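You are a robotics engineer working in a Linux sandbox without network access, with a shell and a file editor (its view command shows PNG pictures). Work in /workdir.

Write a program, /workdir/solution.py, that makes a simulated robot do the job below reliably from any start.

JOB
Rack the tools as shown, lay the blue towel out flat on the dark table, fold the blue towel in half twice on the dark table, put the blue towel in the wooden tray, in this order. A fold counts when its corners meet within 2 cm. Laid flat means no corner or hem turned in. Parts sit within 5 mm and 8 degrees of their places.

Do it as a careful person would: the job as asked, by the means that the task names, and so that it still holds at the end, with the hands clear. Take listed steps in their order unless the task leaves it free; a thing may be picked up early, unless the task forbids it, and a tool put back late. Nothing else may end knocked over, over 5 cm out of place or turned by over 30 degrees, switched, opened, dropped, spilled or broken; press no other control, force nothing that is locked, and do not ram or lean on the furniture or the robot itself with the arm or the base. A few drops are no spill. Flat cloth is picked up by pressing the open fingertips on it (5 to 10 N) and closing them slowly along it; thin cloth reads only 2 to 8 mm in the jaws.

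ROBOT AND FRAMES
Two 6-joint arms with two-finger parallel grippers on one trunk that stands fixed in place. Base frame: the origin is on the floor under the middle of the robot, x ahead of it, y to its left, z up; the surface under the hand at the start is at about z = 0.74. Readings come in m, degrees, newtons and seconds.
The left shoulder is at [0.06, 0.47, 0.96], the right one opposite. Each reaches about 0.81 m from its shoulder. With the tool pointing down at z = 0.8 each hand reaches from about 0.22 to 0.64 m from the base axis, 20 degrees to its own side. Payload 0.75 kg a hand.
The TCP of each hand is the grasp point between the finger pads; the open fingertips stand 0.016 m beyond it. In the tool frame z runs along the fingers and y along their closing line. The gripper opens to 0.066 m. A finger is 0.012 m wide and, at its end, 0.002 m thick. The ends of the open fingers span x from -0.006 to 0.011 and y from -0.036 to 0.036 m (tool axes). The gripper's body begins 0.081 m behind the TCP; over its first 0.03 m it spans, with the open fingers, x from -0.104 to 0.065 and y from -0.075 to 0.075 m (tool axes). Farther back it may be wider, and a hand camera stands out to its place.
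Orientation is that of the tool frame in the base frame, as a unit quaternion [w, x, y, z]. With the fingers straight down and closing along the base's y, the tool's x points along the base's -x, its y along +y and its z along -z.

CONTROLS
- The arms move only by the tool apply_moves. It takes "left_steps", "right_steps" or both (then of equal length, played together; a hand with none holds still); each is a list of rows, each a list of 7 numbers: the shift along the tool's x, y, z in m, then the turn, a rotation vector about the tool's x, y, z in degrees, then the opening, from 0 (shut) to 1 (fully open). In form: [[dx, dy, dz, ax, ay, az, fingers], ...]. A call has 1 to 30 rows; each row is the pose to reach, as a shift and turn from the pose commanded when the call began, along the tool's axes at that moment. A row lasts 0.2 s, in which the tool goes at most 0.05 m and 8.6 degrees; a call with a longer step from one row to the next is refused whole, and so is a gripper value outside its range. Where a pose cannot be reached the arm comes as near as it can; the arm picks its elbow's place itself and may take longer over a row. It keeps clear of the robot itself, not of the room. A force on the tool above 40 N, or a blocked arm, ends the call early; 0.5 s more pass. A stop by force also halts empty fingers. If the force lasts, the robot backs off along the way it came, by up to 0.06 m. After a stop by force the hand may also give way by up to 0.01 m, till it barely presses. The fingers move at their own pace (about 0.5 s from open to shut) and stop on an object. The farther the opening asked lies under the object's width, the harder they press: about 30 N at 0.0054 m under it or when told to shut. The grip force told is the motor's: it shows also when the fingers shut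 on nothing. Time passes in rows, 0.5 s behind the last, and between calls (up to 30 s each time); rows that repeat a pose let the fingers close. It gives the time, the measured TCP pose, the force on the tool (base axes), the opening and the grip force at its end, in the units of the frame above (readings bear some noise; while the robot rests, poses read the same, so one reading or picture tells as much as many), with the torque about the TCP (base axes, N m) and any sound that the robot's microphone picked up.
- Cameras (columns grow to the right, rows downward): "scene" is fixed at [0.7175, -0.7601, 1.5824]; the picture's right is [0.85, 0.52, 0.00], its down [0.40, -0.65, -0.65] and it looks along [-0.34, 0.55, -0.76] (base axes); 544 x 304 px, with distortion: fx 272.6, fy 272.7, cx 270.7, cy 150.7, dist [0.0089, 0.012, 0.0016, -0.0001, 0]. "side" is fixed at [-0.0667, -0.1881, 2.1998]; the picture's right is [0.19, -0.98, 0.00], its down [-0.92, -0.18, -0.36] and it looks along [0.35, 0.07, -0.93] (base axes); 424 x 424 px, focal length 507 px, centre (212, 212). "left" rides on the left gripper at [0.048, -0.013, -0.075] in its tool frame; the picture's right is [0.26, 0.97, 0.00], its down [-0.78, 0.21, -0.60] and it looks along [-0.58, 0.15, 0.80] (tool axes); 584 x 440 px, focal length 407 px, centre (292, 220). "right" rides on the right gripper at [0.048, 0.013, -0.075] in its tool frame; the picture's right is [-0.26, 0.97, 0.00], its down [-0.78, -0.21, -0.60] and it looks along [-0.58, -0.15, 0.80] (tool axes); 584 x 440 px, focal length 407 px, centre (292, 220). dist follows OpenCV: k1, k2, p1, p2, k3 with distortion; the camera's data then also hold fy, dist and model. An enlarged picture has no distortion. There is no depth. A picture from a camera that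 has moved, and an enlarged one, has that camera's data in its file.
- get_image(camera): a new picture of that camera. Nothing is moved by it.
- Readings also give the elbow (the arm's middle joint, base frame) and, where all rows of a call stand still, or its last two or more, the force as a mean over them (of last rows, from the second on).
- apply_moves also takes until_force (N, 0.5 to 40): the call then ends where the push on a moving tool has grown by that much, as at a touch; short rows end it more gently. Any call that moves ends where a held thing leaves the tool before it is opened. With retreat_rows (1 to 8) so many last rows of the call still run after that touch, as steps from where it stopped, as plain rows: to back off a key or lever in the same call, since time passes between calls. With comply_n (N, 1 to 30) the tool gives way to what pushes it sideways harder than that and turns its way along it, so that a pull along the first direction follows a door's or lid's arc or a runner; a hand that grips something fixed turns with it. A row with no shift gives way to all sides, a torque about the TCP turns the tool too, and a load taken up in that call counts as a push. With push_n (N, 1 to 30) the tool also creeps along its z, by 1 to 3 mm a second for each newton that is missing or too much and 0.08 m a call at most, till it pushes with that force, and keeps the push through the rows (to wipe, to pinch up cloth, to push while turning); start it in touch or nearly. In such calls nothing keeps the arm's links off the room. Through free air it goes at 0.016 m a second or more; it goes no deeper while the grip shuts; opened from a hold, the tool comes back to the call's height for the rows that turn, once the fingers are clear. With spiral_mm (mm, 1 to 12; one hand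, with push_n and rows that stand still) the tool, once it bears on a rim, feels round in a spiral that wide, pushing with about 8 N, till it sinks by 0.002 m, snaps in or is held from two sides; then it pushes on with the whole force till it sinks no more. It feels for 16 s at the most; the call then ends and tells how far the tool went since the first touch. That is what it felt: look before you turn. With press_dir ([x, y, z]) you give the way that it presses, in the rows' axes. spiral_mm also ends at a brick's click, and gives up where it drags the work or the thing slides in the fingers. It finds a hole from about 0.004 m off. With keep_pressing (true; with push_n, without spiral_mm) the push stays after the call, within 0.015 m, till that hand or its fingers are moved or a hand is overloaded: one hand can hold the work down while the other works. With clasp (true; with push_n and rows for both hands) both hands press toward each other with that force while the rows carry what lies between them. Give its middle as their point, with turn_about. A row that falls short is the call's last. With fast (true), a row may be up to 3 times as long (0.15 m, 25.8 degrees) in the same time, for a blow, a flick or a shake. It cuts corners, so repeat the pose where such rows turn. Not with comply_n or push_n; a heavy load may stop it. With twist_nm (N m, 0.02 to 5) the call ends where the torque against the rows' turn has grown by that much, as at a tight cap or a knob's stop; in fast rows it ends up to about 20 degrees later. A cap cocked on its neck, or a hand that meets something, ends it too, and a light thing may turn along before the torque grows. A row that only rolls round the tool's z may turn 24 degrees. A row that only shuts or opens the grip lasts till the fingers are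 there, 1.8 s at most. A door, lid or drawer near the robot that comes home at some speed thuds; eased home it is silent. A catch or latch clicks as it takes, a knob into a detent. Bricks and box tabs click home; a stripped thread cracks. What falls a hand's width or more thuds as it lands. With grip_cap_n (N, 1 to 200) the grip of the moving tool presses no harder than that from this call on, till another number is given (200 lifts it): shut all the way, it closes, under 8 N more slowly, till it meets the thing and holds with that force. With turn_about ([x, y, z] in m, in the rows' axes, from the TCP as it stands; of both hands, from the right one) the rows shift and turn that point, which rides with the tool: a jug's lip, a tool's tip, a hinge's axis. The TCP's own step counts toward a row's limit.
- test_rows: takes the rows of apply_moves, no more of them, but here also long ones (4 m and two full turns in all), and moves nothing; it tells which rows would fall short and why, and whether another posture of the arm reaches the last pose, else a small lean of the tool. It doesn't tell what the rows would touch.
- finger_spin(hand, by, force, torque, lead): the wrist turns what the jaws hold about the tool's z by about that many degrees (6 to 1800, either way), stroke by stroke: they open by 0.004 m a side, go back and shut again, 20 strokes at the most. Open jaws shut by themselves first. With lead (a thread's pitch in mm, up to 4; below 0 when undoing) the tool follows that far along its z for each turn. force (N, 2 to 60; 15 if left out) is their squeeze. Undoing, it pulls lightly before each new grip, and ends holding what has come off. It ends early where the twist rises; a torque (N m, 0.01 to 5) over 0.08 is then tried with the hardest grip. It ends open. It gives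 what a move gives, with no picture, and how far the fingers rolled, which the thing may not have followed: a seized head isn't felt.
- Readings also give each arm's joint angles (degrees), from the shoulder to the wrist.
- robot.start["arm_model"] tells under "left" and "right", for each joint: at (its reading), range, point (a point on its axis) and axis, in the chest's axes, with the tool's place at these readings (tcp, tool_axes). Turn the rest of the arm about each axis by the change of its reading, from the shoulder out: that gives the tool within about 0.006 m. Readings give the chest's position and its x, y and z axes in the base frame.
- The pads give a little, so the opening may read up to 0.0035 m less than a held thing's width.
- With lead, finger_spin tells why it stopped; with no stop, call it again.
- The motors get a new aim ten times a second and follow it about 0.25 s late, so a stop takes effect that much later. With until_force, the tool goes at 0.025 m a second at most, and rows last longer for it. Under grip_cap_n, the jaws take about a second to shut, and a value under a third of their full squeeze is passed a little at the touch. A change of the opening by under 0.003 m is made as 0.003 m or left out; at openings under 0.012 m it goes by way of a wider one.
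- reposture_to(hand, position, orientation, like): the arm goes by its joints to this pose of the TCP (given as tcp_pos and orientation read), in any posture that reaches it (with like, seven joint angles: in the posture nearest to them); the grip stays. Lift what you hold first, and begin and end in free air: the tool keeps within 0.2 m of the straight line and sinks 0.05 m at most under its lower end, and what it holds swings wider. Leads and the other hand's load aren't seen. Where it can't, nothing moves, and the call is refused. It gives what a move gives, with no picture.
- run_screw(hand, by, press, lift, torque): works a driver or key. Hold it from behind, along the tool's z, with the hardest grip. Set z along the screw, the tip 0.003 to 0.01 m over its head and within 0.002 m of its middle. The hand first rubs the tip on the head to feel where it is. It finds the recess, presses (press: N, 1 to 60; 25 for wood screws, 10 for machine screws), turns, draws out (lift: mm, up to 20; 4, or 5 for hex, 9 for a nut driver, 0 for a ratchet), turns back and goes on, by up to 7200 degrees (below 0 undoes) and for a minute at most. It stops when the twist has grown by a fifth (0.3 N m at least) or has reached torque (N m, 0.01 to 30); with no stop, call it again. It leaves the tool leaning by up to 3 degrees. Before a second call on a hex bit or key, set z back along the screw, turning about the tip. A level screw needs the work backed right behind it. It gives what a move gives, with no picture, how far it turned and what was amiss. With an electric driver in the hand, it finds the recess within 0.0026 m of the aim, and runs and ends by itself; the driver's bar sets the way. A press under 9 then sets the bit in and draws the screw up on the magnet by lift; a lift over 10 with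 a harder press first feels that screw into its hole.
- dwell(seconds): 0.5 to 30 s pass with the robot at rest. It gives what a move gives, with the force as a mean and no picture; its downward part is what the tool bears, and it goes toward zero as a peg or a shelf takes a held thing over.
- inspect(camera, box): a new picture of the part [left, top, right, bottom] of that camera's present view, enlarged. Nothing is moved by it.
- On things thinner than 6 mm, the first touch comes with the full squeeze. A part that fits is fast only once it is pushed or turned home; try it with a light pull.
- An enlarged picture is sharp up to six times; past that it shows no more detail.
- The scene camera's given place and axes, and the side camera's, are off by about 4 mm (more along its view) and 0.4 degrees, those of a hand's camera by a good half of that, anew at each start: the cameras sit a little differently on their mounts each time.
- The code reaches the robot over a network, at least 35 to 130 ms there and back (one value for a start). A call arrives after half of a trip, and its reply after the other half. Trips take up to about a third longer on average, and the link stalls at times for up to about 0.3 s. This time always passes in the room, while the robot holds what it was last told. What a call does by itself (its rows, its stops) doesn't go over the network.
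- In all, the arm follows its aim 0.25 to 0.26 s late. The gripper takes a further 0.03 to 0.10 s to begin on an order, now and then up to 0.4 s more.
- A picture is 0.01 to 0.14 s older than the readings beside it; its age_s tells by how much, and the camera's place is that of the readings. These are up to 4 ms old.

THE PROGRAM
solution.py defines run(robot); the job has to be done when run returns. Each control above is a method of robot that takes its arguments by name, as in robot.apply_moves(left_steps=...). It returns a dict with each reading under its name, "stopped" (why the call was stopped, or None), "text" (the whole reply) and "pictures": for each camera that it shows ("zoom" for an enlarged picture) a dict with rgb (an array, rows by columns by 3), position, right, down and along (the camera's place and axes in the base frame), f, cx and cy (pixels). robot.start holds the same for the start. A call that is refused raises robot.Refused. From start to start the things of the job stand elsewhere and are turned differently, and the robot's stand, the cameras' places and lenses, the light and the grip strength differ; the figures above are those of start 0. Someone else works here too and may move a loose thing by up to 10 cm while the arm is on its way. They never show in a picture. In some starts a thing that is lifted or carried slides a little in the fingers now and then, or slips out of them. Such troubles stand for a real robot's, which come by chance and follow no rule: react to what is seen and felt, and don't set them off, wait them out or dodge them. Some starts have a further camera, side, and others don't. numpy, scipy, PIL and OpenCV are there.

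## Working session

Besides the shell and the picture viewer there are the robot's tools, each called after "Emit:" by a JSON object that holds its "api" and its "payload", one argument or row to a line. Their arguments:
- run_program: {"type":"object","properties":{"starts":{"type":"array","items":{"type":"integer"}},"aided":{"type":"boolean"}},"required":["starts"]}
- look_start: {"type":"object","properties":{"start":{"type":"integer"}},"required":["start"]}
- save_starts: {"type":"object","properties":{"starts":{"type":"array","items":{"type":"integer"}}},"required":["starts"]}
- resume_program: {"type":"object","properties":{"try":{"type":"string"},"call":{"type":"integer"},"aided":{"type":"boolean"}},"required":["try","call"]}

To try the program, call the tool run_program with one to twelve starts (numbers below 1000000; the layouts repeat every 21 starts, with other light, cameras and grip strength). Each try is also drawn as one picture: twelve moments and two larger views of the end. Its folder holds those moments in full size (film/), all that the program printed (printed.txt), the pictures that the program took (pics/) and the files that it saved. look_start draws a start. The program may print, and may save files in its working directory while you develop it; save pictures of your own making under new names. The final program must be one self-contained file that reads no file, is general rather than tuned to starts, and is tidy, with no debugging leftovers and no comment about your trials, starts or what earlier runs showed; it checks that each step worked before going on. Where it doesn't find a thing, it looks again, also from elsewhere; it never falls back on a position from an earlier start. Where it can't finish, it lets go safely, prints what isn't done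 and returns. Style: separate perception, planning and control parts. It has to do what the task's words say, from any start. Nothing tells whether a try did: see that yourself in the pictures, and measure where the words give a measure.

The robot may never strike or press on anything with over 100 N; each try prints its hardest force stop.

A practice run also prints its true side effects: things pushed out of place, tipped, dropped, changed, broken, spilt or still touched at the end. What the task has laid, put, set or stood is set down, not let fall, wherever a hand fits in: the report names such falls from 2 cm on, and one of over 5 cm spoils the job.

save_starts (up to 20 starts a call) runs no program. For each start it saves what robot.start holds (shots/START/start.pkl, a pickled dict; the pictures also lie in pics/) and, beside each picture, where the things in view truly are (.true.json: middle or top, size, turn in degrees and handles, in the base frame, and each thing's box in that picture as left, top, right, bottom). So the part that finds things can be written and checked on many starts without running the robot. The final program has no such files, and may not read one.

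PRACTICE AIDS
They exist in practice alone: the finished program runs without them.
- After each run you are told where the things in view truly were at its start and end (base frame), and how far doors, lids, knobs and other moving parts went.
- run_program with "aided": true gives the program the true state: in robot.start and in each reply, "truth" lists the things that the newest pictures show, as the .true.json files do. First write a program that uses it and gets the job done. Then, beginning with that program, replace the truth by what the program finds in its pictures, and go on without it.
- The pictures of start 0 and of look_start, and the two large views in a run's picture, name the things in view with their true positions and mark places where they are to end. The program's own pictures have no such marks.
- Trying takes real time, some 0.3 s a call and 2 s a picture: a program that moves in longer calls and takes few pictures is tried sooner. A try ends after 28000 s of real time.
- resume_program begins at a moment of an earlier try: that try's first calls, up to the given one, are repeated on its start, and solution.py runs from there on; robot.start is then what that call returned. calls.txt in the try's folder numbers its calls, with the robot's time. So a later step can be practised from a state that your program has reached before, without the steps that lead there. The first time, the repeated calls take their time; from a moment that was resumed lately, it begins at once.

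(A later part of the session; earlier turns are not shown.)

```bash
cd /workdir; cat src/g_planning.py src/m_control.py
```

```text
# ======================================================================================
# Planning: free space, postures and routes
# ======================================================================================

class Solid:
    """An upright block with rounded edges; with no half sizes it is a cylinder."""

    def __init__(self, centre, top, half=(0.0, 0.0), yaw=0.0, radius=0.0):
        self.centre, self.top, self.half = np.array(centre[:2], float), top, np.array(half)
        self.axes, self.radius = turn(2, yaw)[:2, :2], radius

    def rim(self):
        return self.centre + (square_rim(9) * 2.0 * self.half) @ self.axes.T

    def ground_distance(self, points):
        return box_distance((points[..., :2] - self.centre) @ self.axes, self.half) - self.radius

    def distance(self, points):
        aside, above = self.ground_distance(points), points[..., 2] - self.top
        return np.hypot(np.maximum(aside, 0.0), np.maximum(above, 0.0)) + np.minimum(np.maximum(aside, above), 0.0)


class Room:
    """The things that the arms have to keep clear of, by name."""

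    def __init__(self):
        self.solids = {"base plate": [Solid((0.0, 0.0), 0.835, (0.185, 0.61))]}
        self.wall_y = 0.65

    def distance(self, points, ignore=()):
        nearest = self.wall_y - points[..., 1]
        for name, solids in self.solids.items():
            for solid in solids if name not in ignore else ():
                nearest = np.minimum(nearest, solid.distance(points))
        return nearest

    def crowding(self, centre, half, margin, over=TABLE_Z):
        """A cost for rectangles on the table: 1 for each thing above that height that they just touch, 0 beyond the margin."""
        cost = np.zeros(len(centre))
        for name, solids in self.solids.items():
            gaps = [np.full(len(centre), margin)]
            for solid in solids if name != "base plate" else ():
                if solid.top > over:
                    gaps.append(box_distance(solid.rim() - centre[:, None], half).min(-1) - solid.radius)
            cost += (1.0 - np.min(gaps, 0) / margin) ** 2
        return cost


SAG = 0.015  # how far under its path a travelling hand may hang

Choice = namedtuple("Choice", "index posture cost")


class Planner:
    """Chooses postures and routes for one arm. Postures are true joint angles, paths are arrays of them."""

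    FINGERS = 2 * len(FINGER_BALLS)

    def __init__(self, arm, other_arm, room):
        self.arm, self.model, self.other_arm, self.room = arm, arm.model, other_arm, room
        self.load = np.zeros((0, 4))

    def clearance(self, q, opening=None, ignore=(), touch_table=False, other=None, sag=0.0, loaded=True):
        """The least gap between the arm, with its load, and anything else, if it passes over the things lower by the sag.

        The other arm counts at its present posture, at the one given, or with other=False not at all.
        """
        centres, radii = self.model.balls(q, self.arm.grip if opening is None else opening)
        above_table = centres[..., 2] - radii - TABLE_Z
        gaps = np.minimum(self.room.distance(centres - sag * UP, ignore) - radii, 1.0)
        first = self.FINGERS if touch_table else 0
        gaps = np.minimum(gaps.min(-1), above_table[..., first:].min(-1))
        if loaded and len(self.load):
            tool = self.model.forward(q)
            load = tool.p[..., None, :] + self.load[:, :3] @ np.swapaxes(tool.R, -1, -2)
            gaps = np.minimum(gaps, (self.room.distance(load - sag * UP, ignore) - self.load[:, 3]).min(-1))
        if other is not False:
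            gaps = np.minimum(gaps, self.gap_to_other(q, self.other_arm.joints if other is None else other))
        return gaps

    def gap_to_other(self, q, other):
        centres, radii = self.model.balls(q, self.arm.grip)
        theirs, their_radii = self.other_arm.model.balls(other, self.other_arm.grip)
        squares = (centres ** 2).sum(-1)[..., None] + (theirs ** 2).sum(-1)[..., None, :] - 2.0 * centres @ np.swapaxes(theirs, -1, -2)
        return (np.sqrt(np.abs(squares)) - radii[:, None] - their_radii).min((-1, -2)) - 0.012

    def usable(self, poses):
        """Postures for the poses, and their ease; a nearly straight wrist counts as uneasy."""
        q = self.model.inverse(poses)
        return q, np.minimum(self.model.ease(q), np.abs(q[..., 4]) - 10.0)

    def ranked(self, poses, cost, gap=0.03, most=1, **how):
        """The cheapest of the poses that the arm reaches with room to spare."""
        q, ease = self.usable(poses)
        cost = cost + 0.1 * np.maximum(12.0 - ease, 0.0)
        order, free = np.array([i for i in np.argsort(cost) if ease[i] > 0 and cost[i] < np.inf], int), []
        for part in np.array_split(order, len(order) // 60 + 1):
            if len(free) < most:
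                free += list(part[self.clearance(q[part], **how) >= gap])
        return [Choice(i, q[i], cost[i]) for i in free[:most]]

    def choose(self, poses, cost, gap=0.03, **how):
        return next(iter(self.ranked(poses, cost, gap, **how)), None)

    def is_smooth(self, path):
        ease = self.model.ease(path)
        return ease.min() > min(ease[0], 0.0) - 3.0 and np.abs(np.diff(path, axis=0)).max() < 20.0

    def route(self, goal, gap=0.03, **how):
        """A path to the goal posture: straight if that is free, else over the things or round by the shoulder."""
        start = self.arm.command
        a, b = self.model.forward(start).p, self.model.forward(goal).p
        t = np.linspace(0.0, 1.0, 2 * PATH_POINTS)
        ends = np.minimum(self.clearance(np.array([start, goal]), sag=SAG, **how), gap) - 0.004
        best = None
        for height, inward in ((0.0, 0.0), (0.95, 0.0), (1.02, 0.0), (1.10, 0.0), (1.02, 0.1), (1.10, 0.15), (1.2, 0.1)):
            up_a, up_b = (at_height(p, max(p[2], height)) for p in (a, b))
            middle = (up_a + up_b) / 2
            corners = np.array([a, up_a, middle + inward * at_height(unit((self.model.shoulder - middle)[:2]), 0.0), up_b, b])
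            along = np.append(0.0, np.cumsum(length(np.diff(corners, axis=0)) + 1e-5))
            points = np.stack([np.interp(t * along[-1], along, c) for c in corners.T], -1)
            turning = np.clip((t * along[-1] - 0.6 * along[1]) / (0.4 * along[3] + 0.6 * (along[4] - along[1])), 0.0, 1.0)
            path = self.model.glide(start, goal, points, turning)
            if not self.is_smooth(path):
                path = np.linspace(start, goal, len(t))
            needed = np.minimum(gap - 0.004, np.minimum(ends[0] + 0.25 * length(points - a), ends[1] + 0.25 * length(points - b)))
            spare = (self.clearance(path, sag=SAG, **how) - needed).min()
            if spare >= 0:
                return path
            if best is None or spare > best[0]:
                best = spare, path
        if best is None or best[0] < -0.6 * gap:
            raise Trouble("the %s arm finds no free way" % self.arm.hand)
        return best[1]

    def sight_gap(self, target, sights, ignore):
        """By how much the lines from the target in these directions miss the things and the other arm."""
        points = target + np.arange(0.035, 0.25, 0.02)[:, None, None] * sights
        centres, radii = self.other_arm.model.balls(self.other_arm.joints, self.other_arm.width)
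        return np.minimum(self.room.distance(points, ignore), (length(points[..., None, :] - centres) - radii).min(-1)).min(0)

    def viewpoint(self, target, distance, pitch=15.0, yaw=None, avoid=(), subject=None):
        """A posture that shows the target about so; None if out of reach.

        Sights near those to avoid cost more, and if the things to be seen are named, so do sights that others block.
        """
        heading = self.model.heading(target)
        yaws, pitches, distances = options(heading + np.arange(-120, 121, 15), np.arange(-5, 71, 5), np.array([0.85, 1.0, 1.2, 1.5, 1.9]) * distance)
        poses = self.model.looking_at(target, yaws, pitches, distances)
        cost = np.abs(pitches - pitch) / 12 + np.abs(distances / distance - 1.0) * 3 + np.abs(wrap(yaws - (heading if yaw is None else yaw))) / 90
        sights = unit(poses.p + poses.R @ self.model.mount.p - target)
        for place in avoid:
            cost += 6.0 * np.maximum(1.0 - length(sights - unit(place - target)) / 0.45, 0.0)
        if subject is not None:
            cost += (np.maximum(0.025 - self.sight_gap(target, sights, subject), 0.0) / 0.008) ** 2
        found = self.choose(poses, cost, gap=0.04, opening=MAX_OPENING)
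        return None if found is None else found[1]


def choose_together(planners, choices, gap=0.012):
    """One of its choices for each hand: the cheapest that keep the arms apart. None if there are none."""
    if not all(choices.values()):
        return None
    if len(choices) == 1:
        return {hand: ranking[0] for hand, ranking in choices.items()}
    pairs = sorted(product(choices["left"], choices["right"]), key=lambda pair: pair[0].cost + pair[1].cost)
    for first in range(0, len(pairs), 100):
        part = pairs[first:first + 100]
        apart = planners["left"].gap_to_other(*(np.array([choice.posture for choice in side]) for side in zip(*part))) >= gap
        if apart.any():
            return dict(zip(HANDS, part[np.argmax(apart)]))
    return None


# ======================================================================================
# Control: moving the arms
# ======================================================================================

NO_CAP = 200.0  # the grip cap that leaves the full squeeze
SLACK = np.array([0.12, 0.85, 0.37, 0.1, 0.15, 0.1])  # how far each joint's friction lets it trail its command, either way
JOINT_STIFFNESS = 4.0  # N m a degree
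TOOL_STIFFNESS = 800.0  # N a metre, upward


class Arm:
    """What is known of one arm: its model, the joint angles last commanded and the latest readings."""

    def __init__(self, hand, start):
        self.hand = hand
        self.model = ArmModel(hand, start)
        self.take_readings(start)
        self.command = self.joints
        self.command_known = True
        self.slack, self.sag = np.zeros((2, 6))
        self.grip = self.width

    def take_readings(self, reply):
        w, x, y, z = reply[self.hand + "_orientation"]
        self.read = Pose(np.array(reply[self.hand + "_tcp_pos"]), Rotation.from_quat([x, y, z, w]).as_matrix())
        self.angles = [float(angle) for angle in reply[self.hand + "_joint angles"]]
        self.force = np.array(reply.get(self.hand + "_mean force", reply[self.hand + "_force"]))
        self.width = reply[self.hand + "_gripper_width"]
        self.squeeze = reply[self.hand + "_finger_force"]

    @property
    def joints(self):
        return self.model.true_joints(self.read, self.angles)

    @property
    def command(self):
        """The true joint angles that the arm would have without the sag and friction of its joints."""
        return self._sent + self.model.errors[:6]

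    @command.setter
    def command(self, q):
        self._sent = q - self.model.errors[:6]

    @property
    def pose(self):
        """Where the tool truly is."""
        return self.model.forward(self.joints)

    @property
    def aim(self):
        return self.model.forward(self.command)

    @property
    def fingertip(self):
        return self.pose.p + self.pose.R @ FINGERTIP

    def allowing_for_lag(self, target):
        """The aim that brings the tool to the target if it keeps its present lag."""
        pose, aim = self.pose, self.aim
        return Pose(target.p + aim.p - pose.p, aim.R @ pose.R.T @ target.R)

    def take_commands(self, path):
        """Note the commands that were just run. Over short moves the sag is averaged, since each ends a little off by chance."""
        weight = 1.0 if np.abs(path[-1] - self.command).max() > 4.0 else 0.75
        for step in np.diff(np.vstack([self.command, path]), axis=0):
            self.slack = np.clip(self.slack + step, -SLACK, SLACK)
        self.command = path[-1]
        self.sag += weight * (self.command - self.slack - self.joints - self.sag)

    def leading(self, target):
        """Commands that take up the joints' slack at once and then lead the tool straight to the target."""
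        path = self.model.straight(self.joints, target)
        way = path[-1] - (self.command - self.slack - self.sag)
        return np.vstack([self.command, path + self.sag + np.where(np.abs(way) > 0.06, np.sign(way) * SLACK, self.slack)])

    def give_under(self, force):
        """How far the commands have to run ahead of the joints for a push of this force straight down."""
        heights = self.model.forward(self.joints + 0.01 * np.vstack([np.zeros(6), np.eye(6)])).p[:, 2]
        return force * (heights[0] - heights[1:]) / np.radians(0.01) / JOINT_STIFFNESS

    def rows(self, path, grips):
        p, R = self.model.forward(self._sent)
        poses = self.model.forward(path - self.model.errors[:6])
        shifts, turns = (poses.p - p) @ R, to_rotvec(R.T @ poses.R)
        return np.column_stack([shifts, turns, np.clip(grips / MAX_OPENING, 0.0, 1.0)]).tolist()


def eased(count):
    """Fractions of a way for so many rows, with a gentle start and end."""
    speed = np.minimum(np.minimum(np.arange(count) + 1, count - np.arange(count)), 2.5)
    return np.cumsum(speed) / speed.sum()


def resampled(path, fractions):
    return np.stack([np.interp(fractions, np.linspace(0.0, 1.0, len(path)), column) for column in path.T], -1)


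class Body:
    """Both arms and the cameras. All poses and angles are true ones; the readings' errors are dealt with here."""

    ROW_TIME = 0.2

    def __init__(self, robot):
        self.robot = robot
        self.room = Room()
        self.arms = {hand: Arm(hand, robot.start) for hand in HANDS}
        self.models = {hand: arm.model for hand, arm in self.arms.items()}
        self.planners = {hand: Planner(self.arms[hand], self.arms[OTHER[hand]], self.room) for hand in HANDS}
        self.fixed_cameras = [name for name in robot.start["pictures"] if name not in HANDS]
        self.reply = robot.start

    def _call(self, name, **arguments):
        self.reply = getattr(self.robot, name)(**arguments)
        for arm in self.arms.values():
            arm.take_readings(self.reply)

    def look(self, camera, box=None):
        """A new view, or this part of it enlarged, with the robot's own parts marked as blocked."""
        if box is None:
            picture = self.robot.get_image(camera=camera)["pictures"][camera]
        else:
            picture = self.robot.inspect(camera=camera, box=box)["pictures"]["zoom"]
        view = View(picture, self.models[camera], self.arms[camera].width) if camera in HANDS else View(picture)
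        for hand, arm in self.arms.items():
            if hand != camera:
                view.hide_balls(*arm.model.balls(arm.joints, arm.width))
        return view

    def wait(self, seconds):
        self._call("dwell", seconds=seconds)

    def play(self, rows, grips=None, **how):
        """Run rows of joint angles, the same number for each hand. Returns whether all of them were run."""
        count = len(next(iter(rows.values())))
        grips = {hand: np.broadcast_to((grips or {}).get(hand, self.arms[hand].grip), count) for hand in rows}
        for part in np.array_split(np.arange(count), -(-count // 30)):
            steps = {hand + "_steps": self.arms[hand].rows(rows[hand][part], grips[hand][part]) for hand in rows}
            self._call("apply_moves", **steps, **how)
            cut_short = bool(self.reply["stopped"]) or any("out of reach" in key for key in self.reply)
            for hand in rows:
                arm = self.arms[hand]
                arm.grip = float(grips[hand][part[-1]])
                arm.take_commands(rows[hand][part])
                if cut_short:
                    arm.command, arm.command_known, arm.sag = arm.joints, False, np.zeros(6)
                elif "push_n" in how:
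                    aim = arm.aim
                    way = aim.R @ how.get("press_dir", (0.0, 0.0, 1.0))
                    crept = way * ((arm.pose.p - aim.p) @ way + 0.003)
                    arm.command, arm.command_known = arm.model.inverse(Pose(aim.p + crept, aim.R)), False
            if cut_short:
                return False
        return True

    def follow(self, paths, speed=0.2, hold=0, grips=None, **how):
        """Lead the hands along their paths in step, at this speed at the most, and stay for some rows."""
        fine = np.linspace(0.0, 1.0, 129)
        costs = np.full(128, 1e-4)
        for hand, path in paths.items():
            q = resampled(path, fine)
            p, R = self.models[hand].forward(q)
            costs = np.max([costs, length(np.diff(p, axis=0)) / (speed * self.ROW_TIME), np.abs(np.diff(q, axis=0)).max(1) / 12.0,
                            length(to_rotvec(np.swapaxes(R[:-1], 1, 2) @ R[1:])) / 7.8], 0)
        count = int(np.ceil(costs.sum()))
        while np.diff(eased(count), prepend=0.0).max() * costs.sum() > 1.0:
            count += 1
        stations = np.interp(np.append(eased(count), [1.0] * hold) * costs.sum(), np.append(0.0, np.cumsum(costs)), fine)
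        return self.play({hand: resampled(path, stations) for hand, path in paths.items()}, grips, **how)

    def glide(self, goals, speed=0.2, hold=0, grips=None):
        """Go straight to these postures."""
        paths = {hand: self.models[hand].glide(self.arms[hand].command, goal) for hand, goal in goals.items()}
        return self.follow(paths, speed, hold, grips)

    def travel(self, goals, speed=0.2, hold=0, grips=None, gap=0.03, **how):
        """Go to these postures by free routes; both arms at once if they keep clear of each other that way."""
        for hand in goals:
            self.regain_command(hand)
        if len(goals) == 2:
            paths = {hand: self.planners[hand].route(goal, gap, other=False, **how) for hand, goal in goals.items()}
            apart = [self.planners["left"].clearance(paths["left"], other=other, **how) for other in (paths["right"], False)]
            if (apart[0] >= np.minimum(apart[1], min(apart[0][0], apart[0][-1], 0.03))).all():
                return self.follow(paths, speed, hold, grips)
        order = sorted(goals, key=lambda hand: -self.planners[hand].clearance(goals[hand], **how))
        return all([self.follow({hand: self.planners[hand].route(goals[hand], gap, **how)}, speed, hold, grips) for hand in order])

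    def shift(self, aims, speed=0.1, hold=0, grips=None, **how):
        """Move the aims straight to poses nearby."""
        paths = {hand: self.models[hand].straight(self.arms[hand].command, aim) for hand, aim in aims.items()}
        for hand, path in paths.items():
            if np.abs(np.diff(path, axis=0)).max() > 20.0:
                paths[hand] = self.models[hand].glide(self.arms[hand].command, path[-1])
        return self.follow(paths, speed, hold, grips, **how)

    def lift(self, hands, height, speed=0.1, **how):
        """Raise the hands by this height, or by as much of it as their joints allow."""
        aims = {}
        for hand in hands:
            arm = self.arms[hand]
            ease = arm.model.ease(arm.model.straight(arm.command, raised(arm.aim, height)))
            aims[hand] = raised(arm.aim, height * np.cumprod(ease[1:] > min(ease[0], 0.0) - 1.0).mean())
        return self.shift(aims, speed, **how)

    def settle(self, targets, speed=0.08, **how):
        """Move so that the tools, not just their aims, come to the targets."""
        return self.shift({hand: self.arms[hand].allowing_for_lag(t) for hand, t in targets.items()}, speed, 1, **how)

    def steer(self, hand, target, speed=0.08):
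        """Bring the tool straight to a target nearby, as exactly as the joints' friction allows."""
        return self.follow({hand: self.arms[hand].leading(target)}, speed, 1)

    def home_in(self, hand, target, tolerance):
        """Come down to just over the target, and try for a while to get plumb over it within the tolerance."""
        for count, height in enumerate((0.009, 0.0045, 0.004, 0.0035, 0.003, 0.003)):
            if count < 2 or length((self.arms[hand].pose.p - target.p)[:2]) > tolerance:
                self.steer(hand, raised(target, height))
                miss(self, hand, raised(target, height))  #DEV

    def sink(self, hand, goal, force, beyond=0.0):
        """Go plumb down to the goal or so far beyond, pushing with up to this force or till something clicks; then ease off.

        Returns how far over the goal the tool stays, and whether there was a click.
        """
        arm, push, click = self.arms[hand], 0.0, False
        for _ in range(25):
            height, more = arm.pose.p[2] - goal.p[2], min(4.0, force + 0.5 - push)
            if click or push >= force or height < 0.0015 - beyond:
                break
            if push > 2.5:
                plumb = 0.6 * (arm.model.inverse(raised(goal, height)) - arm.joints)
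                went = self.follow({hand: np.array([arm.command, arm.command + plumb + arm.give_under(more)])}, 0.08, 1)
            else:
                push, more = push / 2, min(more, TOOL_STIFFNESS * (height + beyond))
                went = self.steer(hand, raised(goal, height - more / TOOL_STIFFNESS))
            push = max(push + more - TOOL_STIFFNESS * (height - (arm.pose.p[2] - goal.p[2])), 0.0) * went
            click = "snap" in (self.reply.get("heard") or "")
            miss(self, hand, goal, 'push %.0f' % push)  #DEV
            if not went:
                break
        if push > 2.5:
            self.follow({hand: np.array([arm.command, arm.command - arm.give_under(np.clip(arm.force[2], 0.0, push))])}, 0.08, 1)
            miss(self, hand, goal, 'eased')  #DEV
        return arm.pose.p[2] - goal.p[2], click

    def set_grips(self, grips, rows=1, **how):
        """Open or shut the fingers evenly over so many rows, the arms at rest."""
        t = np.arange(1, rows + 1) / rows
        ramps = {hand: self.arms[hand].grip + t * (grip - self.arms[hand].grip) for hand, grip in grips.items()}
        return self.play({hand: np.tile(self.arms[hand].command, (rows, 1)) for hand in grips}, ramps, **how)

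    def pushing(self, hands, force, way=-UP):
        """What a call needs to push with this force: one hand this way, two hands each along its fingers."""
        first, *others = hands
        return {"push_n": force} if others else {"push_n": force, "press_dir": (self.arms[first].aim.R.T @ way).tolist()}

    def press(self, hands, force, rows, way=-UP, **how):
        """Creep on till the tools push with that force."""
        return self.set_grips({hand: self.arms[hand].grip for hand in hands}, rows, **self.pushing(hands, force, way), **how)

    def regain_command(self, hand):
        """In free air, give the arm an absolute pose again after a call that ended at an unknown one."""
        arm = self.arms[hand]
        if not arm.command_known:
            pose = raised(arm.read, 0.008)
            x, y, z, w = Rotation.from_matrix(pose.R).as_quat()
            try:
                self._call("reposture_to", hand=hand, position=pose.p.tolist(), orientation=[w, x, y, z], like=arm.angles)
            except self.robot.Refused:
                return
            arm.command, arm.command_known = arm.model.inverse(pose) + arm.model.errors[:6], True
```

```bash
cd /workdir; cat src/e_towel_sight.py; cat exp/dev.py exp/dev2.py exp/dev3.py; cat tools/replay.py
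```

```text
# ======================================================================================
# Perception: the towel
# ======================================================================================

TOWEL_LONG, TOWEL_SHORT = 0.365, 0.265
TOWEL_DIAGONAL = float(np.hypot(TOWEL_LONG, TOWEL_SHORT))
CLOTH_Z = TABLE_Z + 0.002
ROUGH = 2.0  # the flaw of a hem's end that is no true corner


def disc(radius):
    return cv2.getStructuringElement(cv2.MORPH_ELLIPSE, (2 * int(round(radius)) + 1,) * 2)


def largest_part(mask):
    labels, count = ndimage.label(mask)
    return labels == 1 + np.argmax(np.bincount(labels.ravel())[1:]) if count else mask > 0


def warmth(view):
    """Logarithm of red over blue at each pixel."""
    rgb = cv2.GaussianBlur(view.rgb.astype(np.float32), (0, 0), 0.6) + 8.0
    return np.log(rgb[..., 0] / rgb[..., 2])


def blue_part(view):
    rgb = cv2.GaussianBlur(view.rgb.astype(np.float32), (0, 0), 1.0)
    blue = (warmth(view) < -0.1) & (rgb[..., 2] > rgb[..., 1]) & (rgb[..., 2] > 35)
    return cv2.morphologyEx(blue.astype(np.uint8), cv2.MORPH_OPEN, disc(1))


def cloth_part(view, distance):
    """Pixels of the towel where it lies about so far off against the table, and how white each pixel is (0 to 1)."""
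    per_metre = view.K[0, 0] / distance
    blue, warm = blue_part(view), warmth(view)
    body = cv2.morphologyEx(blue, cv2.MORPH_CLOSE, disc(0.008 * per_metre))
    near = cv2.dilate(body, disc(0.010 * per_metre))
    stripes = (cv2.erode(body - blue, disc(1)) & view.clear) > 0
    ground = ((cv2.dilate(near, disc(0.015 * per_metre)) - near) & view.clear) > 0
    if stripes.sum() < 20 or ground.sum() < 20:
        return body, np.zeros_like(warm)
    white = np.median(warm[stripes])
    pale = warm < (white + np.median(warm[ground])) / 2
    darkest = cv2.erode(cv2.GaussianBlur(warm, (0, 0), 1.0), disc(0.009 * per_metre))
    return (cv2.morphologyEx(body | (near & pale), cv2.MORPH_OPEN, disc(1)),
            np.clip((warm - darkest) / np.maximum(white - darkest, 0.08), 0.0, 1.0))


def way_to_stripe(views, place, way):
    """How far along the way from this place the nearest white stripe lies; None if none shows."""
    steps = np.arange(-0.05, 0.05, 0.0005)
    spots = at_height(place + steps[:, None, None] * way + np.linspace(-0.008, 0.012, 6)[:, None] * across(way), CLOTH_Z)
    view = max(views, key=lambda v: v.sees(spots).mean())
    profile = view.sample(warmth(view), view.project(spots)[0]).mean(1)
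    ridge = ndimage.gaussian_filter1d(profile, 5.0) - ndimage.gaussian_filter1d(profile, 25.0)
    best = np.argmax(ridge * (np.abs(steps) < 0.021))
    return steps[best] if view.sees(spots[max(best - 20, 0):best + 20]).mean() > 0.9 and abs(steps[best]) < 0.02 else None


Tip = namedtuple("Tip", "place inward angle")
Corner = namedtuple("Corner", "place inward long_edge flaw")
Hem = namedtuple("Hem", "ends length")
Rectangle = namedtuple("Rectangle", "centre axes size")


class TowelMap:
    """The towel's outline on the table, from one or more views."""

    def __init__(self, views, z=CLOTH_Z, chart=Chart((0.20, -0.90), (1.0, 0.55), 0.0015)):
        self.views, self.chart = views, chart
        votes, weights = np.zeros((2,) + chart.shape, np.float32)
        self.whiteness, best = np.zeros((2,) + chart.shape, np.float32)
        places = chart.places()
        for view in views:
            height = view.pose.p[2] - z
            weight = view.coverage(chart, z, 0.5) * (height ** 2 / (height ** 2 + length(places - view.pose.p[:2]) ** 2)) ** 4
            cloth, whiteness = cloth_part(view, 1.15 * height)
            votes += weight * view.flatten(cloth * 255, chart, z) / 255.0
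            self.whiteness[weight > best] = view.flatten(whiteness, chart, z)[weight > best]
            best = np.maximum(best, weight)
            weights += weight
        self.seen = weights > 0
        self.mask = ndimage.binary_fill_holes(largest_part(votes > 0.55 * weights))
        self.area = self.mask.sum() * chart.step ** 2
        self.found = self.area > 0.001
        if self.found:
            contour = max(cv2.findContours(self.mask.astype(np.uint8), cv2.RETR_EXTERNAL, cv2.CHAIN_APPROX_NONE)[0], key=len)
            self.outline = chart.place(contour[:, 0, ::-1])
            self.centre = places[self.mask].mean(0)

    def unseen_rim(self):
        """Places next to the outline that no view shows."""
        rim = cv2.dilate(self.mask.astype(np.uint8), disc(5)) > 0
        return self.chart.place(np.argwhere(rim & ~self.seen))

    def around(self, places, radius=0.03):
        """Within the radius of each place: the share of cloth, the way toward it and the share that is seen."""
        offsets = (np.argwhere(disc(8)) - 8) * radius / 8
        spots = np.asarray(places)[..., None, :] + offsets
        cloth = self.chart.sample(self.mask, spots)
        return cloth.mean(-1), unit(cloth @ offsets), self.chart.sample(self.seen, spots).mean(-1)

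    def tips(self):
        """The pointed places of the outline that are in full view, sharpest first."""
        share, inward, seen = self.around(self.outline)
        share = ndimage.gaussian_filter1d(share, 1.5, mode="wrap")
        peaks = (share == ndimage.minimum_filter1d(share, int(0.04 / self.chart.step), mode="wrap")) & (share < 0.42) & (seen > 0.8)
        return sorted((Tip(self.outline[i], inward[i], 360.0 * share[i]) for i in np.flatnonzero(peaks)), key=lambda c: c.angle)

    def tip_near(self, place, reach):
        return min((c for c in self.tips() if length(c.place - place) < reach), key=lambda c: length(c.place - place), default=None)

    def stripes_near(self, place):
        """The direction of the stripes on the cloth round this place."""
        chart = Chart.around(place, 0.045, 0.001)
        inside = cv2.erode((self.chart.sample(self.mask, chart.places()) > 0.9).astype(np.uint8), disc(3))
        total = 0j
        for view in self.views:
            shade = cv2.GaussianBlur(view.flatten(warmth(view), chart, CLOTH_Z), (0, 0), 1.0)
            slope = np.gradient(shade, axis=0) + 1j * np.gradient(shade, axis=1)
            total += (slope ** 2)[(inside & cv2.erode(view.coverage(chart).astype(np.uint8), disc(3))) > 0].sum()
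        return across(direction(np.degrees(np.angle(total)) / 2))

    def corner(self, tip):
        """The tip as a corner of the towel. Its flaw is under 1 if it looks like a true one that lies flat."""
        first = np.argmin(length(self.outline - tip.place))
        middles, edges, crooked = [], [], []
        for step in (1, -1):
            run = self.outline[(first + step * np.arange(45)) % len(self.outline)]
            run = run[np.abs(length(run - tip.place) - 0.029) < 0.021]
            if len(run) < 5:
                return Corner(tip.place, tip.inward, across(tip.inward), np.inf)
            middles.append(run.mean(0))
            edge = np.linalg.svd(run - middles[-1])[2][0]
            edges.append(edge * np.sign(edge @ (middles[-1] - tip.place)))
            crooked.append(np.std(run @ across(edge)))
        normals = across(np.array(edges))
        meeting = np.linalg.lstsq(normals, (normals * middles).sum(1), rcond=None)[0]
        stripes = self.stripes_near(tip.place + 0.035 * tip.inward)
        skew = np.abs(normals @ stripes)
        flaws = (abs(edges[0] @ edges[1]) / 0.3, skew.min() / 0.25, length(meeting - tip.place) / 0.008, max(crooked) / 0.0018)
        return Corner(meeting if flaws[2] < 1 else tip.place, unit(edges[0] + edges[1]), edges[np.argmin(skew)], max(flaws))

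    def corners(self):
        return [self.corner(tip) for tip in self.tips()]

    def stripes_follow(self, start, end):
        """The share of this line on which the stripes run along it."""
        chart = Chart(np.minimum(start, end) - 0.04, np.maximum(start, end) + 0.04, 0.002)
        shade = ndimage.gaussian_filter(self.chart.sample(self.whiteness, chart.places()), 1.0)
        slope = (np.gradient(shade, axis=0) + 1j * np.gradient(shade, axis=1)) / complex(*across(unit(end - start)))
        grain = ndimage.gaussian_filter(slope ** 2 * ndimage.binary_erosion(self.chart.sample(self.mask, chart.places()) > 0.5, disc(2)), 5.0)
        return np.mean(chart.sample(np.cos(np.angle(grain)) * (grain != 0), np.linspace(start, end, 20)) > 0.7)

    def hems_from_corners(self):
        """Long edges that lie uppermost all the way from a true corner to another tip."""
        hems = []
        for corner, end in permutations(self.corners(), 2):
            way, span = unit(end.place - corner.place), length(end.place - corner.place)
            if corner.flaw <= min(1.6, end.flaw) and 0.27 < span < TOWEL_LONG + 0.03 and corner.long_edge @ way > 0.9:
                inward = across(way) * np.sign(across(way) @ corner.inward)
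                if self.stripes_follow(corner.place + 0.035 * (inward + way), end.place + 0.025 * inward - 0.08 * way) > 0.6:
                    true = end.flaw < 1.3 and end.long_edge @ way < -0.9 and end.inward @ inward > 0
                    hems.append(Hem([corner, end if true else Corner(end.place, unit(end.inward - 0.5 * way), -way, ROUGH)], span))
        return hems

    def hems_on_outline(self):
        """The stretches of the outline where a long edge lies open: a stripe runs along it at a set depth."""
        rim = ndimage.gaussian_filter1d(self.outline, 2.0, axis=0, mode="wrap")
        along = unit(np.roll(rim, -5, 0) - np.roll(rim, 5, 0))
        inward = across(along) * np.sign(self.chart.sample(self.mask, rim + 0.006 * across(along)).mean() - 0.5)
        depths = np.arange(0.001, 0.028, 0.001)
        white = self.chart.sample(self.whiteness, rim[:, None] + depths[:, None] * inward[:, None]) > 0.5
        deepest = (white * depths).max(1)
        corners = [c for c in self.corners() if c.flaw < 1.3]
        hems = []
        for low, high in ((0.0015, 0.008), (0.0095, 0.018)):
            good = ndimage.median_filter((deepest > low) & (deepest < high), 25, mode="wrap")
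            order = np.roll(np.arange(len(rim)), -np.argmin(good))
            for (part,) in ndimage.find_objects(ndimage.label(good[order])[0]):
                run = order[part]
                if len(run) < 60:
                    continue
                ends = []
                for piece in (run[:24], run[:-25:-1]):
                    edge = unit(rim[piece[-1]] - rim[piece[6]])
                    rough = Corner(rim[piece[0]], unit(edge + unit(inward[piece[6:]].mean(0))), edge, ROUGH)
                    ends.append(next((c for c in corners if length(c.place - rough.place) < 0.035 and c.long_edge @ edge > 0.9), rough))
                line = np.concatenate([[ends[0].place], rim[run[20:-20:10]], [ends[1].place]])
                hems.append(Hem(ends, length(np.diff(line, axis=0)).sum()))
        return hems

    def gaps(self, places):
        """How far these places are from the outline."""
        return length(np.asarray(places)[..., None, :] - self.outline).min(-1)

    def misfit(self, size):
        """How far the outline is from being a rectangle of this size, the longer side first."""
        box = self.rectangle()
        return max(np.abs(box.size - size).max(), self.gaps(box.centre + (square_rim(21) * box.size) @ box.axes).max())

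    def is_flat(self, shortfall):
        """Whether the whole towel shows, with four square corners and edges that lack no more than so much."""
        box = self.rectangle()
        corners = self.outline[((self.outline - box.centre) @ box.axes.T @ [[1, 1, -1, -1], [1, -1, -1, 1]]).argmax(0)]
        share, _, seen = self.around(corners, 0.02)
        edges = length(corners - np.roll(corners, -1, 0)) - [TOWEL_SHORT, TOWEL_LONG] * 2
        return self.area > 0.96 * TOWEL_LONG * TOWEL_SHORT and share.max() < 0.375 and seen.min() > 0.75 and edges.min() > -shortfall

    def middle_line(self, place, way):
        """The middle of the cloth on the line through this place."""
        steps = np.arange(-0.25, 0.25, 0.001)
        line = place + steps[:, None] * way
        cloth = self.chart.sample(self.mask, line[:, None] + np.linspace(-0.015, 0.015, 7)[:, None] * across(way)).mean(1)
        return cloth @ line / cloth.sum()

    def edge_from(self, place, way):
        """Where the cloth ends on the way from this place."""
        steps = np.arange(0.0005, 0.1, 0.001)
        return place + way * 0.001 * self.chart.sample(self.mask, place + steps[:, None] * way).sum()

    def middle_from_stripe(self, way):
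        """How far along the way the towel's middle line lies from the stripe next to it."""
        found = [way_to_stripe(self.views, self.middle_line(self.centre + side * across(way), way), way) for side in np.linspace(-0.1, 0.1, 7)]
        return np.clip(-np.median([step for step in found if step is not None] or 0.0), -0.004, 0.004)

    def rectangle(self):
        """The smallest rectangle round the outline; its first axis is the longer one."""
        centre, size, angle = cv2.minAreaRect(self.outline.astype(np.float32))
        if size[0] < size[1]:
            size, angle = size[::-1], angle + 90.0
        return Rectangle(np.array(centre), turn(2, angle)[:2, :2].T, np.array(size))


import pickle, time, os, sys, traceback
np.set_printoptions(precision=4,suppress=True,linewidth=200)
class Spy:
    def __init__(s,robot):
        s.r=robot;s.start=robot.start;s.Refused=robot.Refused;s.truth={};s.body=None
        if robot.start.get('t',1)>0:
            z=pickle.load(open('/workdir/cal/start%s.pkl'%hashlib_key(robot),'rb')) if os.path.exists('/workdir/cal/start%s.pkl'%hashlib_key(robot)) else pickle.load(open('/workdir/shots/%s/start.pkl'%hashlib_key(robot),'rb'))
            s.start={**z,**robot.start,'pictures':z['pictures'],'arm_model':z['arm_model']}
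        elif int(hashlib_key(robot))>39: pickle.dump(dict(robot.start),open('/workdir/cal/start%s.pkl'%hashlib_key(robot),'wb'))
        s.f=open('log.stream','wb');s.n=0;s.t=robot.start.get('t',0);s.rec('start',{},s.start,0)
    def rec(s,name,k,r,w):
        d=dict(r);d['pictures']={c:{a:(cv2.imencode('.png',v)[1] if a=='rgb' else v) for a,v in p.items()} for c,p in r.get('pictures',{}).items()};d['wall']=w
        if s.body: d['errors']={h:m.errors.copy() for h,m in s.body.models.items()}
        for t in r.get('truth') or []: s.truth[t['name']+('T' if 'top' in t else '')]=t
        s.t=r.get('t',s.t)
        pickle.dump((name,k,d),s.f);s.f.flush()
    def __getattr__(s,name):
        def f(**k):
            if s.t>globals().get('TMAX',1e9): raise SystemExit('time cap')
            t=time.time();r=getattr(s.r,name)(**k);s.n+=1;s.rec(name,k,r,time.time()-t)
            ex={a:b for a,b in r.items() if not a.startswith(('left_','right_','chest','truth','text','pictures','taken','stops so','stopped in')) and 'joints allow' not in a and a!='t' and b}
            if ex: note('   !',ex)
            return r
        return f
_F=None;SPY=None
def note(*a):
    global _F
    if _F is None: _F=open('o.txt','w')
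    print(f'[{SPY.n} {SPY.t:.0f}s]' if SPY else '',*a,file=_F,flush=True)
def show(b,h,tag=''):
    a=b.arms[h];note(tag,h,'pos',(a.pose.p*1e3).round(1),'lag',((a.pose.p-a.aim.p)*1e3).round(1),'F',a.force.round(1),'w',a.width,b.reply[h+'_finger_force'])
def run(robot):
    global SPY
    SPY=Spy(robot);t=time.time();c=time.process_time()
    try: main(SPY)
    except SystemExit as e: note(e)
    except BaseException: note(traceback.format_exc());print(traceback.format_exc()[-200:])
    print('wall %.0f cpu %.0f'%(time.time()-t,time.process_time()-c))
def boot(robot):
    b=Body(robot);robot.body=b;cv2.setNumThreads(1)
    f='/workdir/cal/%s.pkl'%hashlib_key(robot)
    if robot.start['t']>0:
        for h,e in pickle.load(open(f,'rb')).items(): b.models[h].errors=e
        for h in HANDS:
            b.arms[h].command_known=False
            if b.arms[h].width<.015: b.arms[h].grip=0
        return b,None
    if os.path.exists(f) and not globals().get('SURVEY_ALWAYS'):
        for h,e in pickle.load(open(f,'rb')).items(): b.models[h].errors=e
        return b,None
    views,m=survey(b);note('matches',m,*[b.models[h].errors.round(3) for h in HANDS])
    pickle.dump({h:b.models[h].errors for h in HANDS},open(f,'wb'))
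    return b,views
def hashlib_key(robot): return os.path.basename(os.getcwd()).split('start')[1].split('_')[0]
def true_room(b,robot):
    import sys;sys.path.insert(0,'/workdir/tools');from lay import things
    T=things(int(hashlib_key(robot))%21);T.update(things(int(hashlib_key(robot))%21+21) if int(hashlib_key(robot))%21<19 else {})
    for n,t in T.items():
        if 'size' in t and 'centre' in t:
            s=t['size'];b.room.solids[n]=[Solid(t['centre'],t['foot_top_z'][1],(0,0),0,s[0]/2) if s[0]==s[1] else Solid(t['centre'],t['foot_top_z'][1],(s[0]/2,s[1]/2),t['yaw'])]
    return T
def corners(robot): return ' '.join(str(c) for c in (np.array(robot.truth['blue towel']['own_corners'])*1000).round().astype(int))+' open %s'%robot.truth['blue towel']['lies_open'] if 'blue towel' in robot.truth else ''
def plan_pinch(pl,*a,**k):
    c=pinch_choices(pl,*a,**k);return (0,c[0]) if c else None
def tc(robot,k=None):
    c=np.array(robot.truth['blue towel']['own_corners']);return c if k is None else c[k]
def snap(b,h,tag=''):
    b.look(h);note(tag,'w %.4f'%b.arms[h].width,'F',b.arms[h].force.round(0),'tip',(b.arms[h].fingertip*1e3).round(0),corners(b.robot))
def ramp(b,grips,step=.005,hold=0):
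    n=max(int(np.ceil(max(abs(b.arms[h].grip-g) for h,g in grips.items())/step)),1)
    qv=np.outer(np.arange(n+hold)%2,np.eye(6)[5])*0.8
    b.play({h:b.arms[h].command+qv for h in grips},{h:np.append(np.linspace(b.arms[h].grip,g,n+1)[1:],[g]*hold) for h,g in grips.items()})
def down(b,h,place,closing,opening,depth=-.005,slack=10):
    f=plan_pinch(b.planners[h],place,direction(closing),slack=slack,other=False);t=b.models[h].forward(f[1].posture)
    b.travel({h:b.models[h].inverse(raised(t,.06))},hold=1,grips={h:opening},gap=.015)
    for z in (.025,.008,depth): b.settle({h:raised(t,z)})
    return t
def move(b,h,d,speed=.06,**k):
    a=b.arms[h].aim;b.shift({h:Pose(a.p+np.array(d),a.R)},speed,1,**k)
def variant():
    import fcntl
    with open('/workdir/exp/counter','r+') as f:
        fcntl.flock(f,fcntl.LOCK_EX);n=int(f.read() or 0);f.seek(0);f.write(str(n+1));f.truncate()
    note('variant',n);print('variant',n);return n
def remove(b,T,name,to,h='left'):
    t=T[name];c=np.array(t['centre']);b.room.solids.pop(name)
    f=plan_pinch(b.planners[h],c[:2],direction(0.),slack=90.,z=c[2]-.005,other=False);p=b.models[h].forward(f[1].posture)
    b.travel({h:b.models[h].inverse(raised(p,.09))},hold=1,grips={h:.066},gap=.015);b.settle({h:p});b.set_grips({h:0.});b.lift([h],.15)
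    q=Pose(at_height(to,p.p[2]+.01),p.R);b.travel({h:b.models[h].inverse(raised(q,.12))},gap=.01);b.settle({h:q});b.set_grips({h:.066});b.lift([h],.15)
def shove(b,T,name,d,h='left'):
    t=T[name];c=np.array(t['centre']);b.room.solids.pop(name)
    f=plan_pinch(b.planners[h],c[:2],direction(0.),slack=90.,z=t['foot_top_z'][1],other=False);p=b.models[h].forward(f[1].posture)
    b.travel({h:b.models[h].inverse(raised(p,.05))},hold=1,grips={h:.02},gap=.015);b.settle({h:raised(p,.01)});b.settle({h:raised(p,-.006)});move(b,h,d);b.lift([h],.1)
def edge_pinch(b,W,h,edge,way,d=.036,out=.012,L=5.,F=8.,an=1):
    a=b.arms[h];op=d+out
    f=plan_pinch(b.planners[h],edge+(d-op/2)*way,way,slack=0.,other=False);t=b.models[h].forward(f[1].posture);s=f[1].inner;W.inner[h]=s
    t=raised(tool_at(t.p+t.R@FINGERTIP,t.R@turn(0,-s*L)),op/2*abs(np.sin(np.radians(L)))-.002)
    b.travel({h:b.models[h].inverse(raised(t,.035))},hold=1,grips={h:op},gap=.005)
    for z in (.01,-.001): b.settle({h:raised(t,z)})
    b.press([h],F,4);l0=s*np.degrees(np.arcsin(a.pose.R[2,1]));b.look(h)
    W.work_fingers([h],np.append(np.linspace(op,0,9)[1:],[0.]*3),F,an,grip_cap_n=15);b.look(h)
    note('edge %.1f/%.0f'%(a.width*1e3,a.squeeze),'lean %.1f'%l0,'tip',(a.fingertip*1e3).round(),'off %.0f'%((a.fingertip[:2]-edge)@way*1e3),corners(b.robot))
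VAR={}
def spread_of(robot):
    c=tc(robot);return 'D01 %.0f D23 %.0f D03 %.0f D12 %.0f max %.0f'%(*[1e3*length(c[i]-c[j]) for i,j in ((0,1),(2,3),(0,3),(1,2))],1e3*length(c[:,None]-c).max())
def tray_of(T):
    t=T['wooden tray'];return Rectangle(np.array(t['centre'][:2]),turn(2,t['yaw'])[:2,:2].T,0)
NAMES={'stand':'tool stand','shaker':'small shaker','strainer':'strainer top','jigger':'copper jigger','muddler':'walnut muddler','spoon':'short bar spoon','cap':'shaker cap','tray':'wooden tray','leaflet':'leaflet'}
def miss(b,h,t,tag=''):
    a=b.arms[h];note('  miss',((a.pose.p-t.p)*1e3).round(1),to_rotvec(a.pose.R@t.R.T).round(1),'F',a.force.round(0),tag)
def told(b,name,pose):
    t=b.robot.truth.get(NAMES[name])
    if not t: return ''
    mid=pose.p+pose.R@(UP*(SHAFT_Z-.001 if name=='spoon' else t['size'][2]/2 if name=='stand' else SHAPES[name].height/2))
    return 'est-true %s tilt %.1f/%s'%(((mid-t['centre'])*1e3).round(1),np.degrees(np.arccos(min(pose.R[2,2],1))),t.get('tilt'))
def seated(b,name):
    T=b.robot.truth;t=T.get(NAMES[name]);s=T.get('tool stand')
    if not(t and s): return ''
    d=(np.array(t['centre'])-s['centre'])@turn(2,s['yaw']);w=HOLES['shaker'][:2] if name in STACK else HOLES[name][:2] if name in HOLES else (0,FORK_Y)
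    return '%s foot %.3f tilt %s%s'%(((d[:2]-w)*1e3).round(1),t['foot_top_z'][0],t.get('tilt'),' yaw %.0f'%wrap(t['yaw']-s['yaw']) if name=='spoon' else '')
def true_wall(b):
    import sys;sys.path.insert(0,'/workdir/tools');from lay import things
    b.room.wall_y=things(int(hashlib_key(None))%21)['dark tableT']['top'][1]+.74
def offset(b,name):
    T=b.robot.truth;t=T.get(NAMES[name]);s=T.get(NAMES[PARTS[name].support])
    if PARTS[name].support=='stand' or not(t and s): return seated(b,name)
    return '%s foot %.3f tilt %s/%s'%(((np.array(t['centre'])-s['centre'])[:2]*1e3).round(1),t['foot_top_z'][0],t.get('tilt'),s.get('tilt'))
def foot_off(b,name):
    T=b.robot.truth;t=T.get(NAMES[name]);s=T.get(NAMES[PARTS[name].support])
    if not(t and s): return ''
    c=np.array(s['centre'])+(turn(2,s['yaw'])@at_height(HOLES[name][:2],0) if name in HOLES else 0)
    return 'TRUE %s tilt %s'%(((np.array(t['centre'])-c)[:2]*1e3).round(1),t.get('tilt'))
# replay(run, stop_call, current): runs the run's program on its logged replies; returns its globals and the frames' locals at the end
import os,sys,pickle,cv2,numpy as np,traceback
os.environ['OMP_NUM_THREADS']=os.environ['OPENBLAS_NUM_THREADS']='1'
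class Stop(BaseException): pass
def load(run):
    L=[];f=open(f'/workdir/runs/{run}/log.stream','rb')
    while True:
        try: L.append(pickle.load(f))
        except EOFError: return L
def full(r):
    r=dict(r);r['pictures']={c:{**p,'rgb':cv2.imdecode(p['rgb'],1)} for c,p in r.get('pictures',{}).items()};return r
class Replay:
    class Refused(Exception): pass
    def __init__(s,L,stop): s.L=L;s.n=0;s.stop=stop;s.start=full(L[0][2])
    def __getattr__(s,name):
        def f(**k):
            s.n+=1
            if s.n>=min(s.stop,len(s.L)): raise Stop
            if s.L[s.n][0]!=name:
                if name=='reposture_to': s.n-=1;raise s.Refused
                print('diverged at',s.n,name,s.L[s.n][0]);raise Stop
            return full(s.L[s.n][2])
        return f
def replay(run,stop=1e9,current=False,hook=None):
    d='/tmp/rp/'+run;os.makedirs(d,exist_ok=True);os.chdir(d);G={'__name__':'sol'}
    src=open('/workdir/solution.py' if current else f'/workdir/runs/{run}/solution.py').read()
    exec(compile(src,'solution.py','exec'),G)
    if hook: hook(G)
    G['SPY']=G['Spy'](Replay(load(run),stop));F={}
    try: G['main'](G['SPY'])
    except BaseException as e:
        if not isinstance(e,Stop): traceback.print_exc()
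        tb=e.__traceback__
        while tb: F[tb.tb_frame.f_code.co_name]=tb.tb_frame.f_locals;tb=tb.tb_next
    os.chdir('/workdir');return G,F
```

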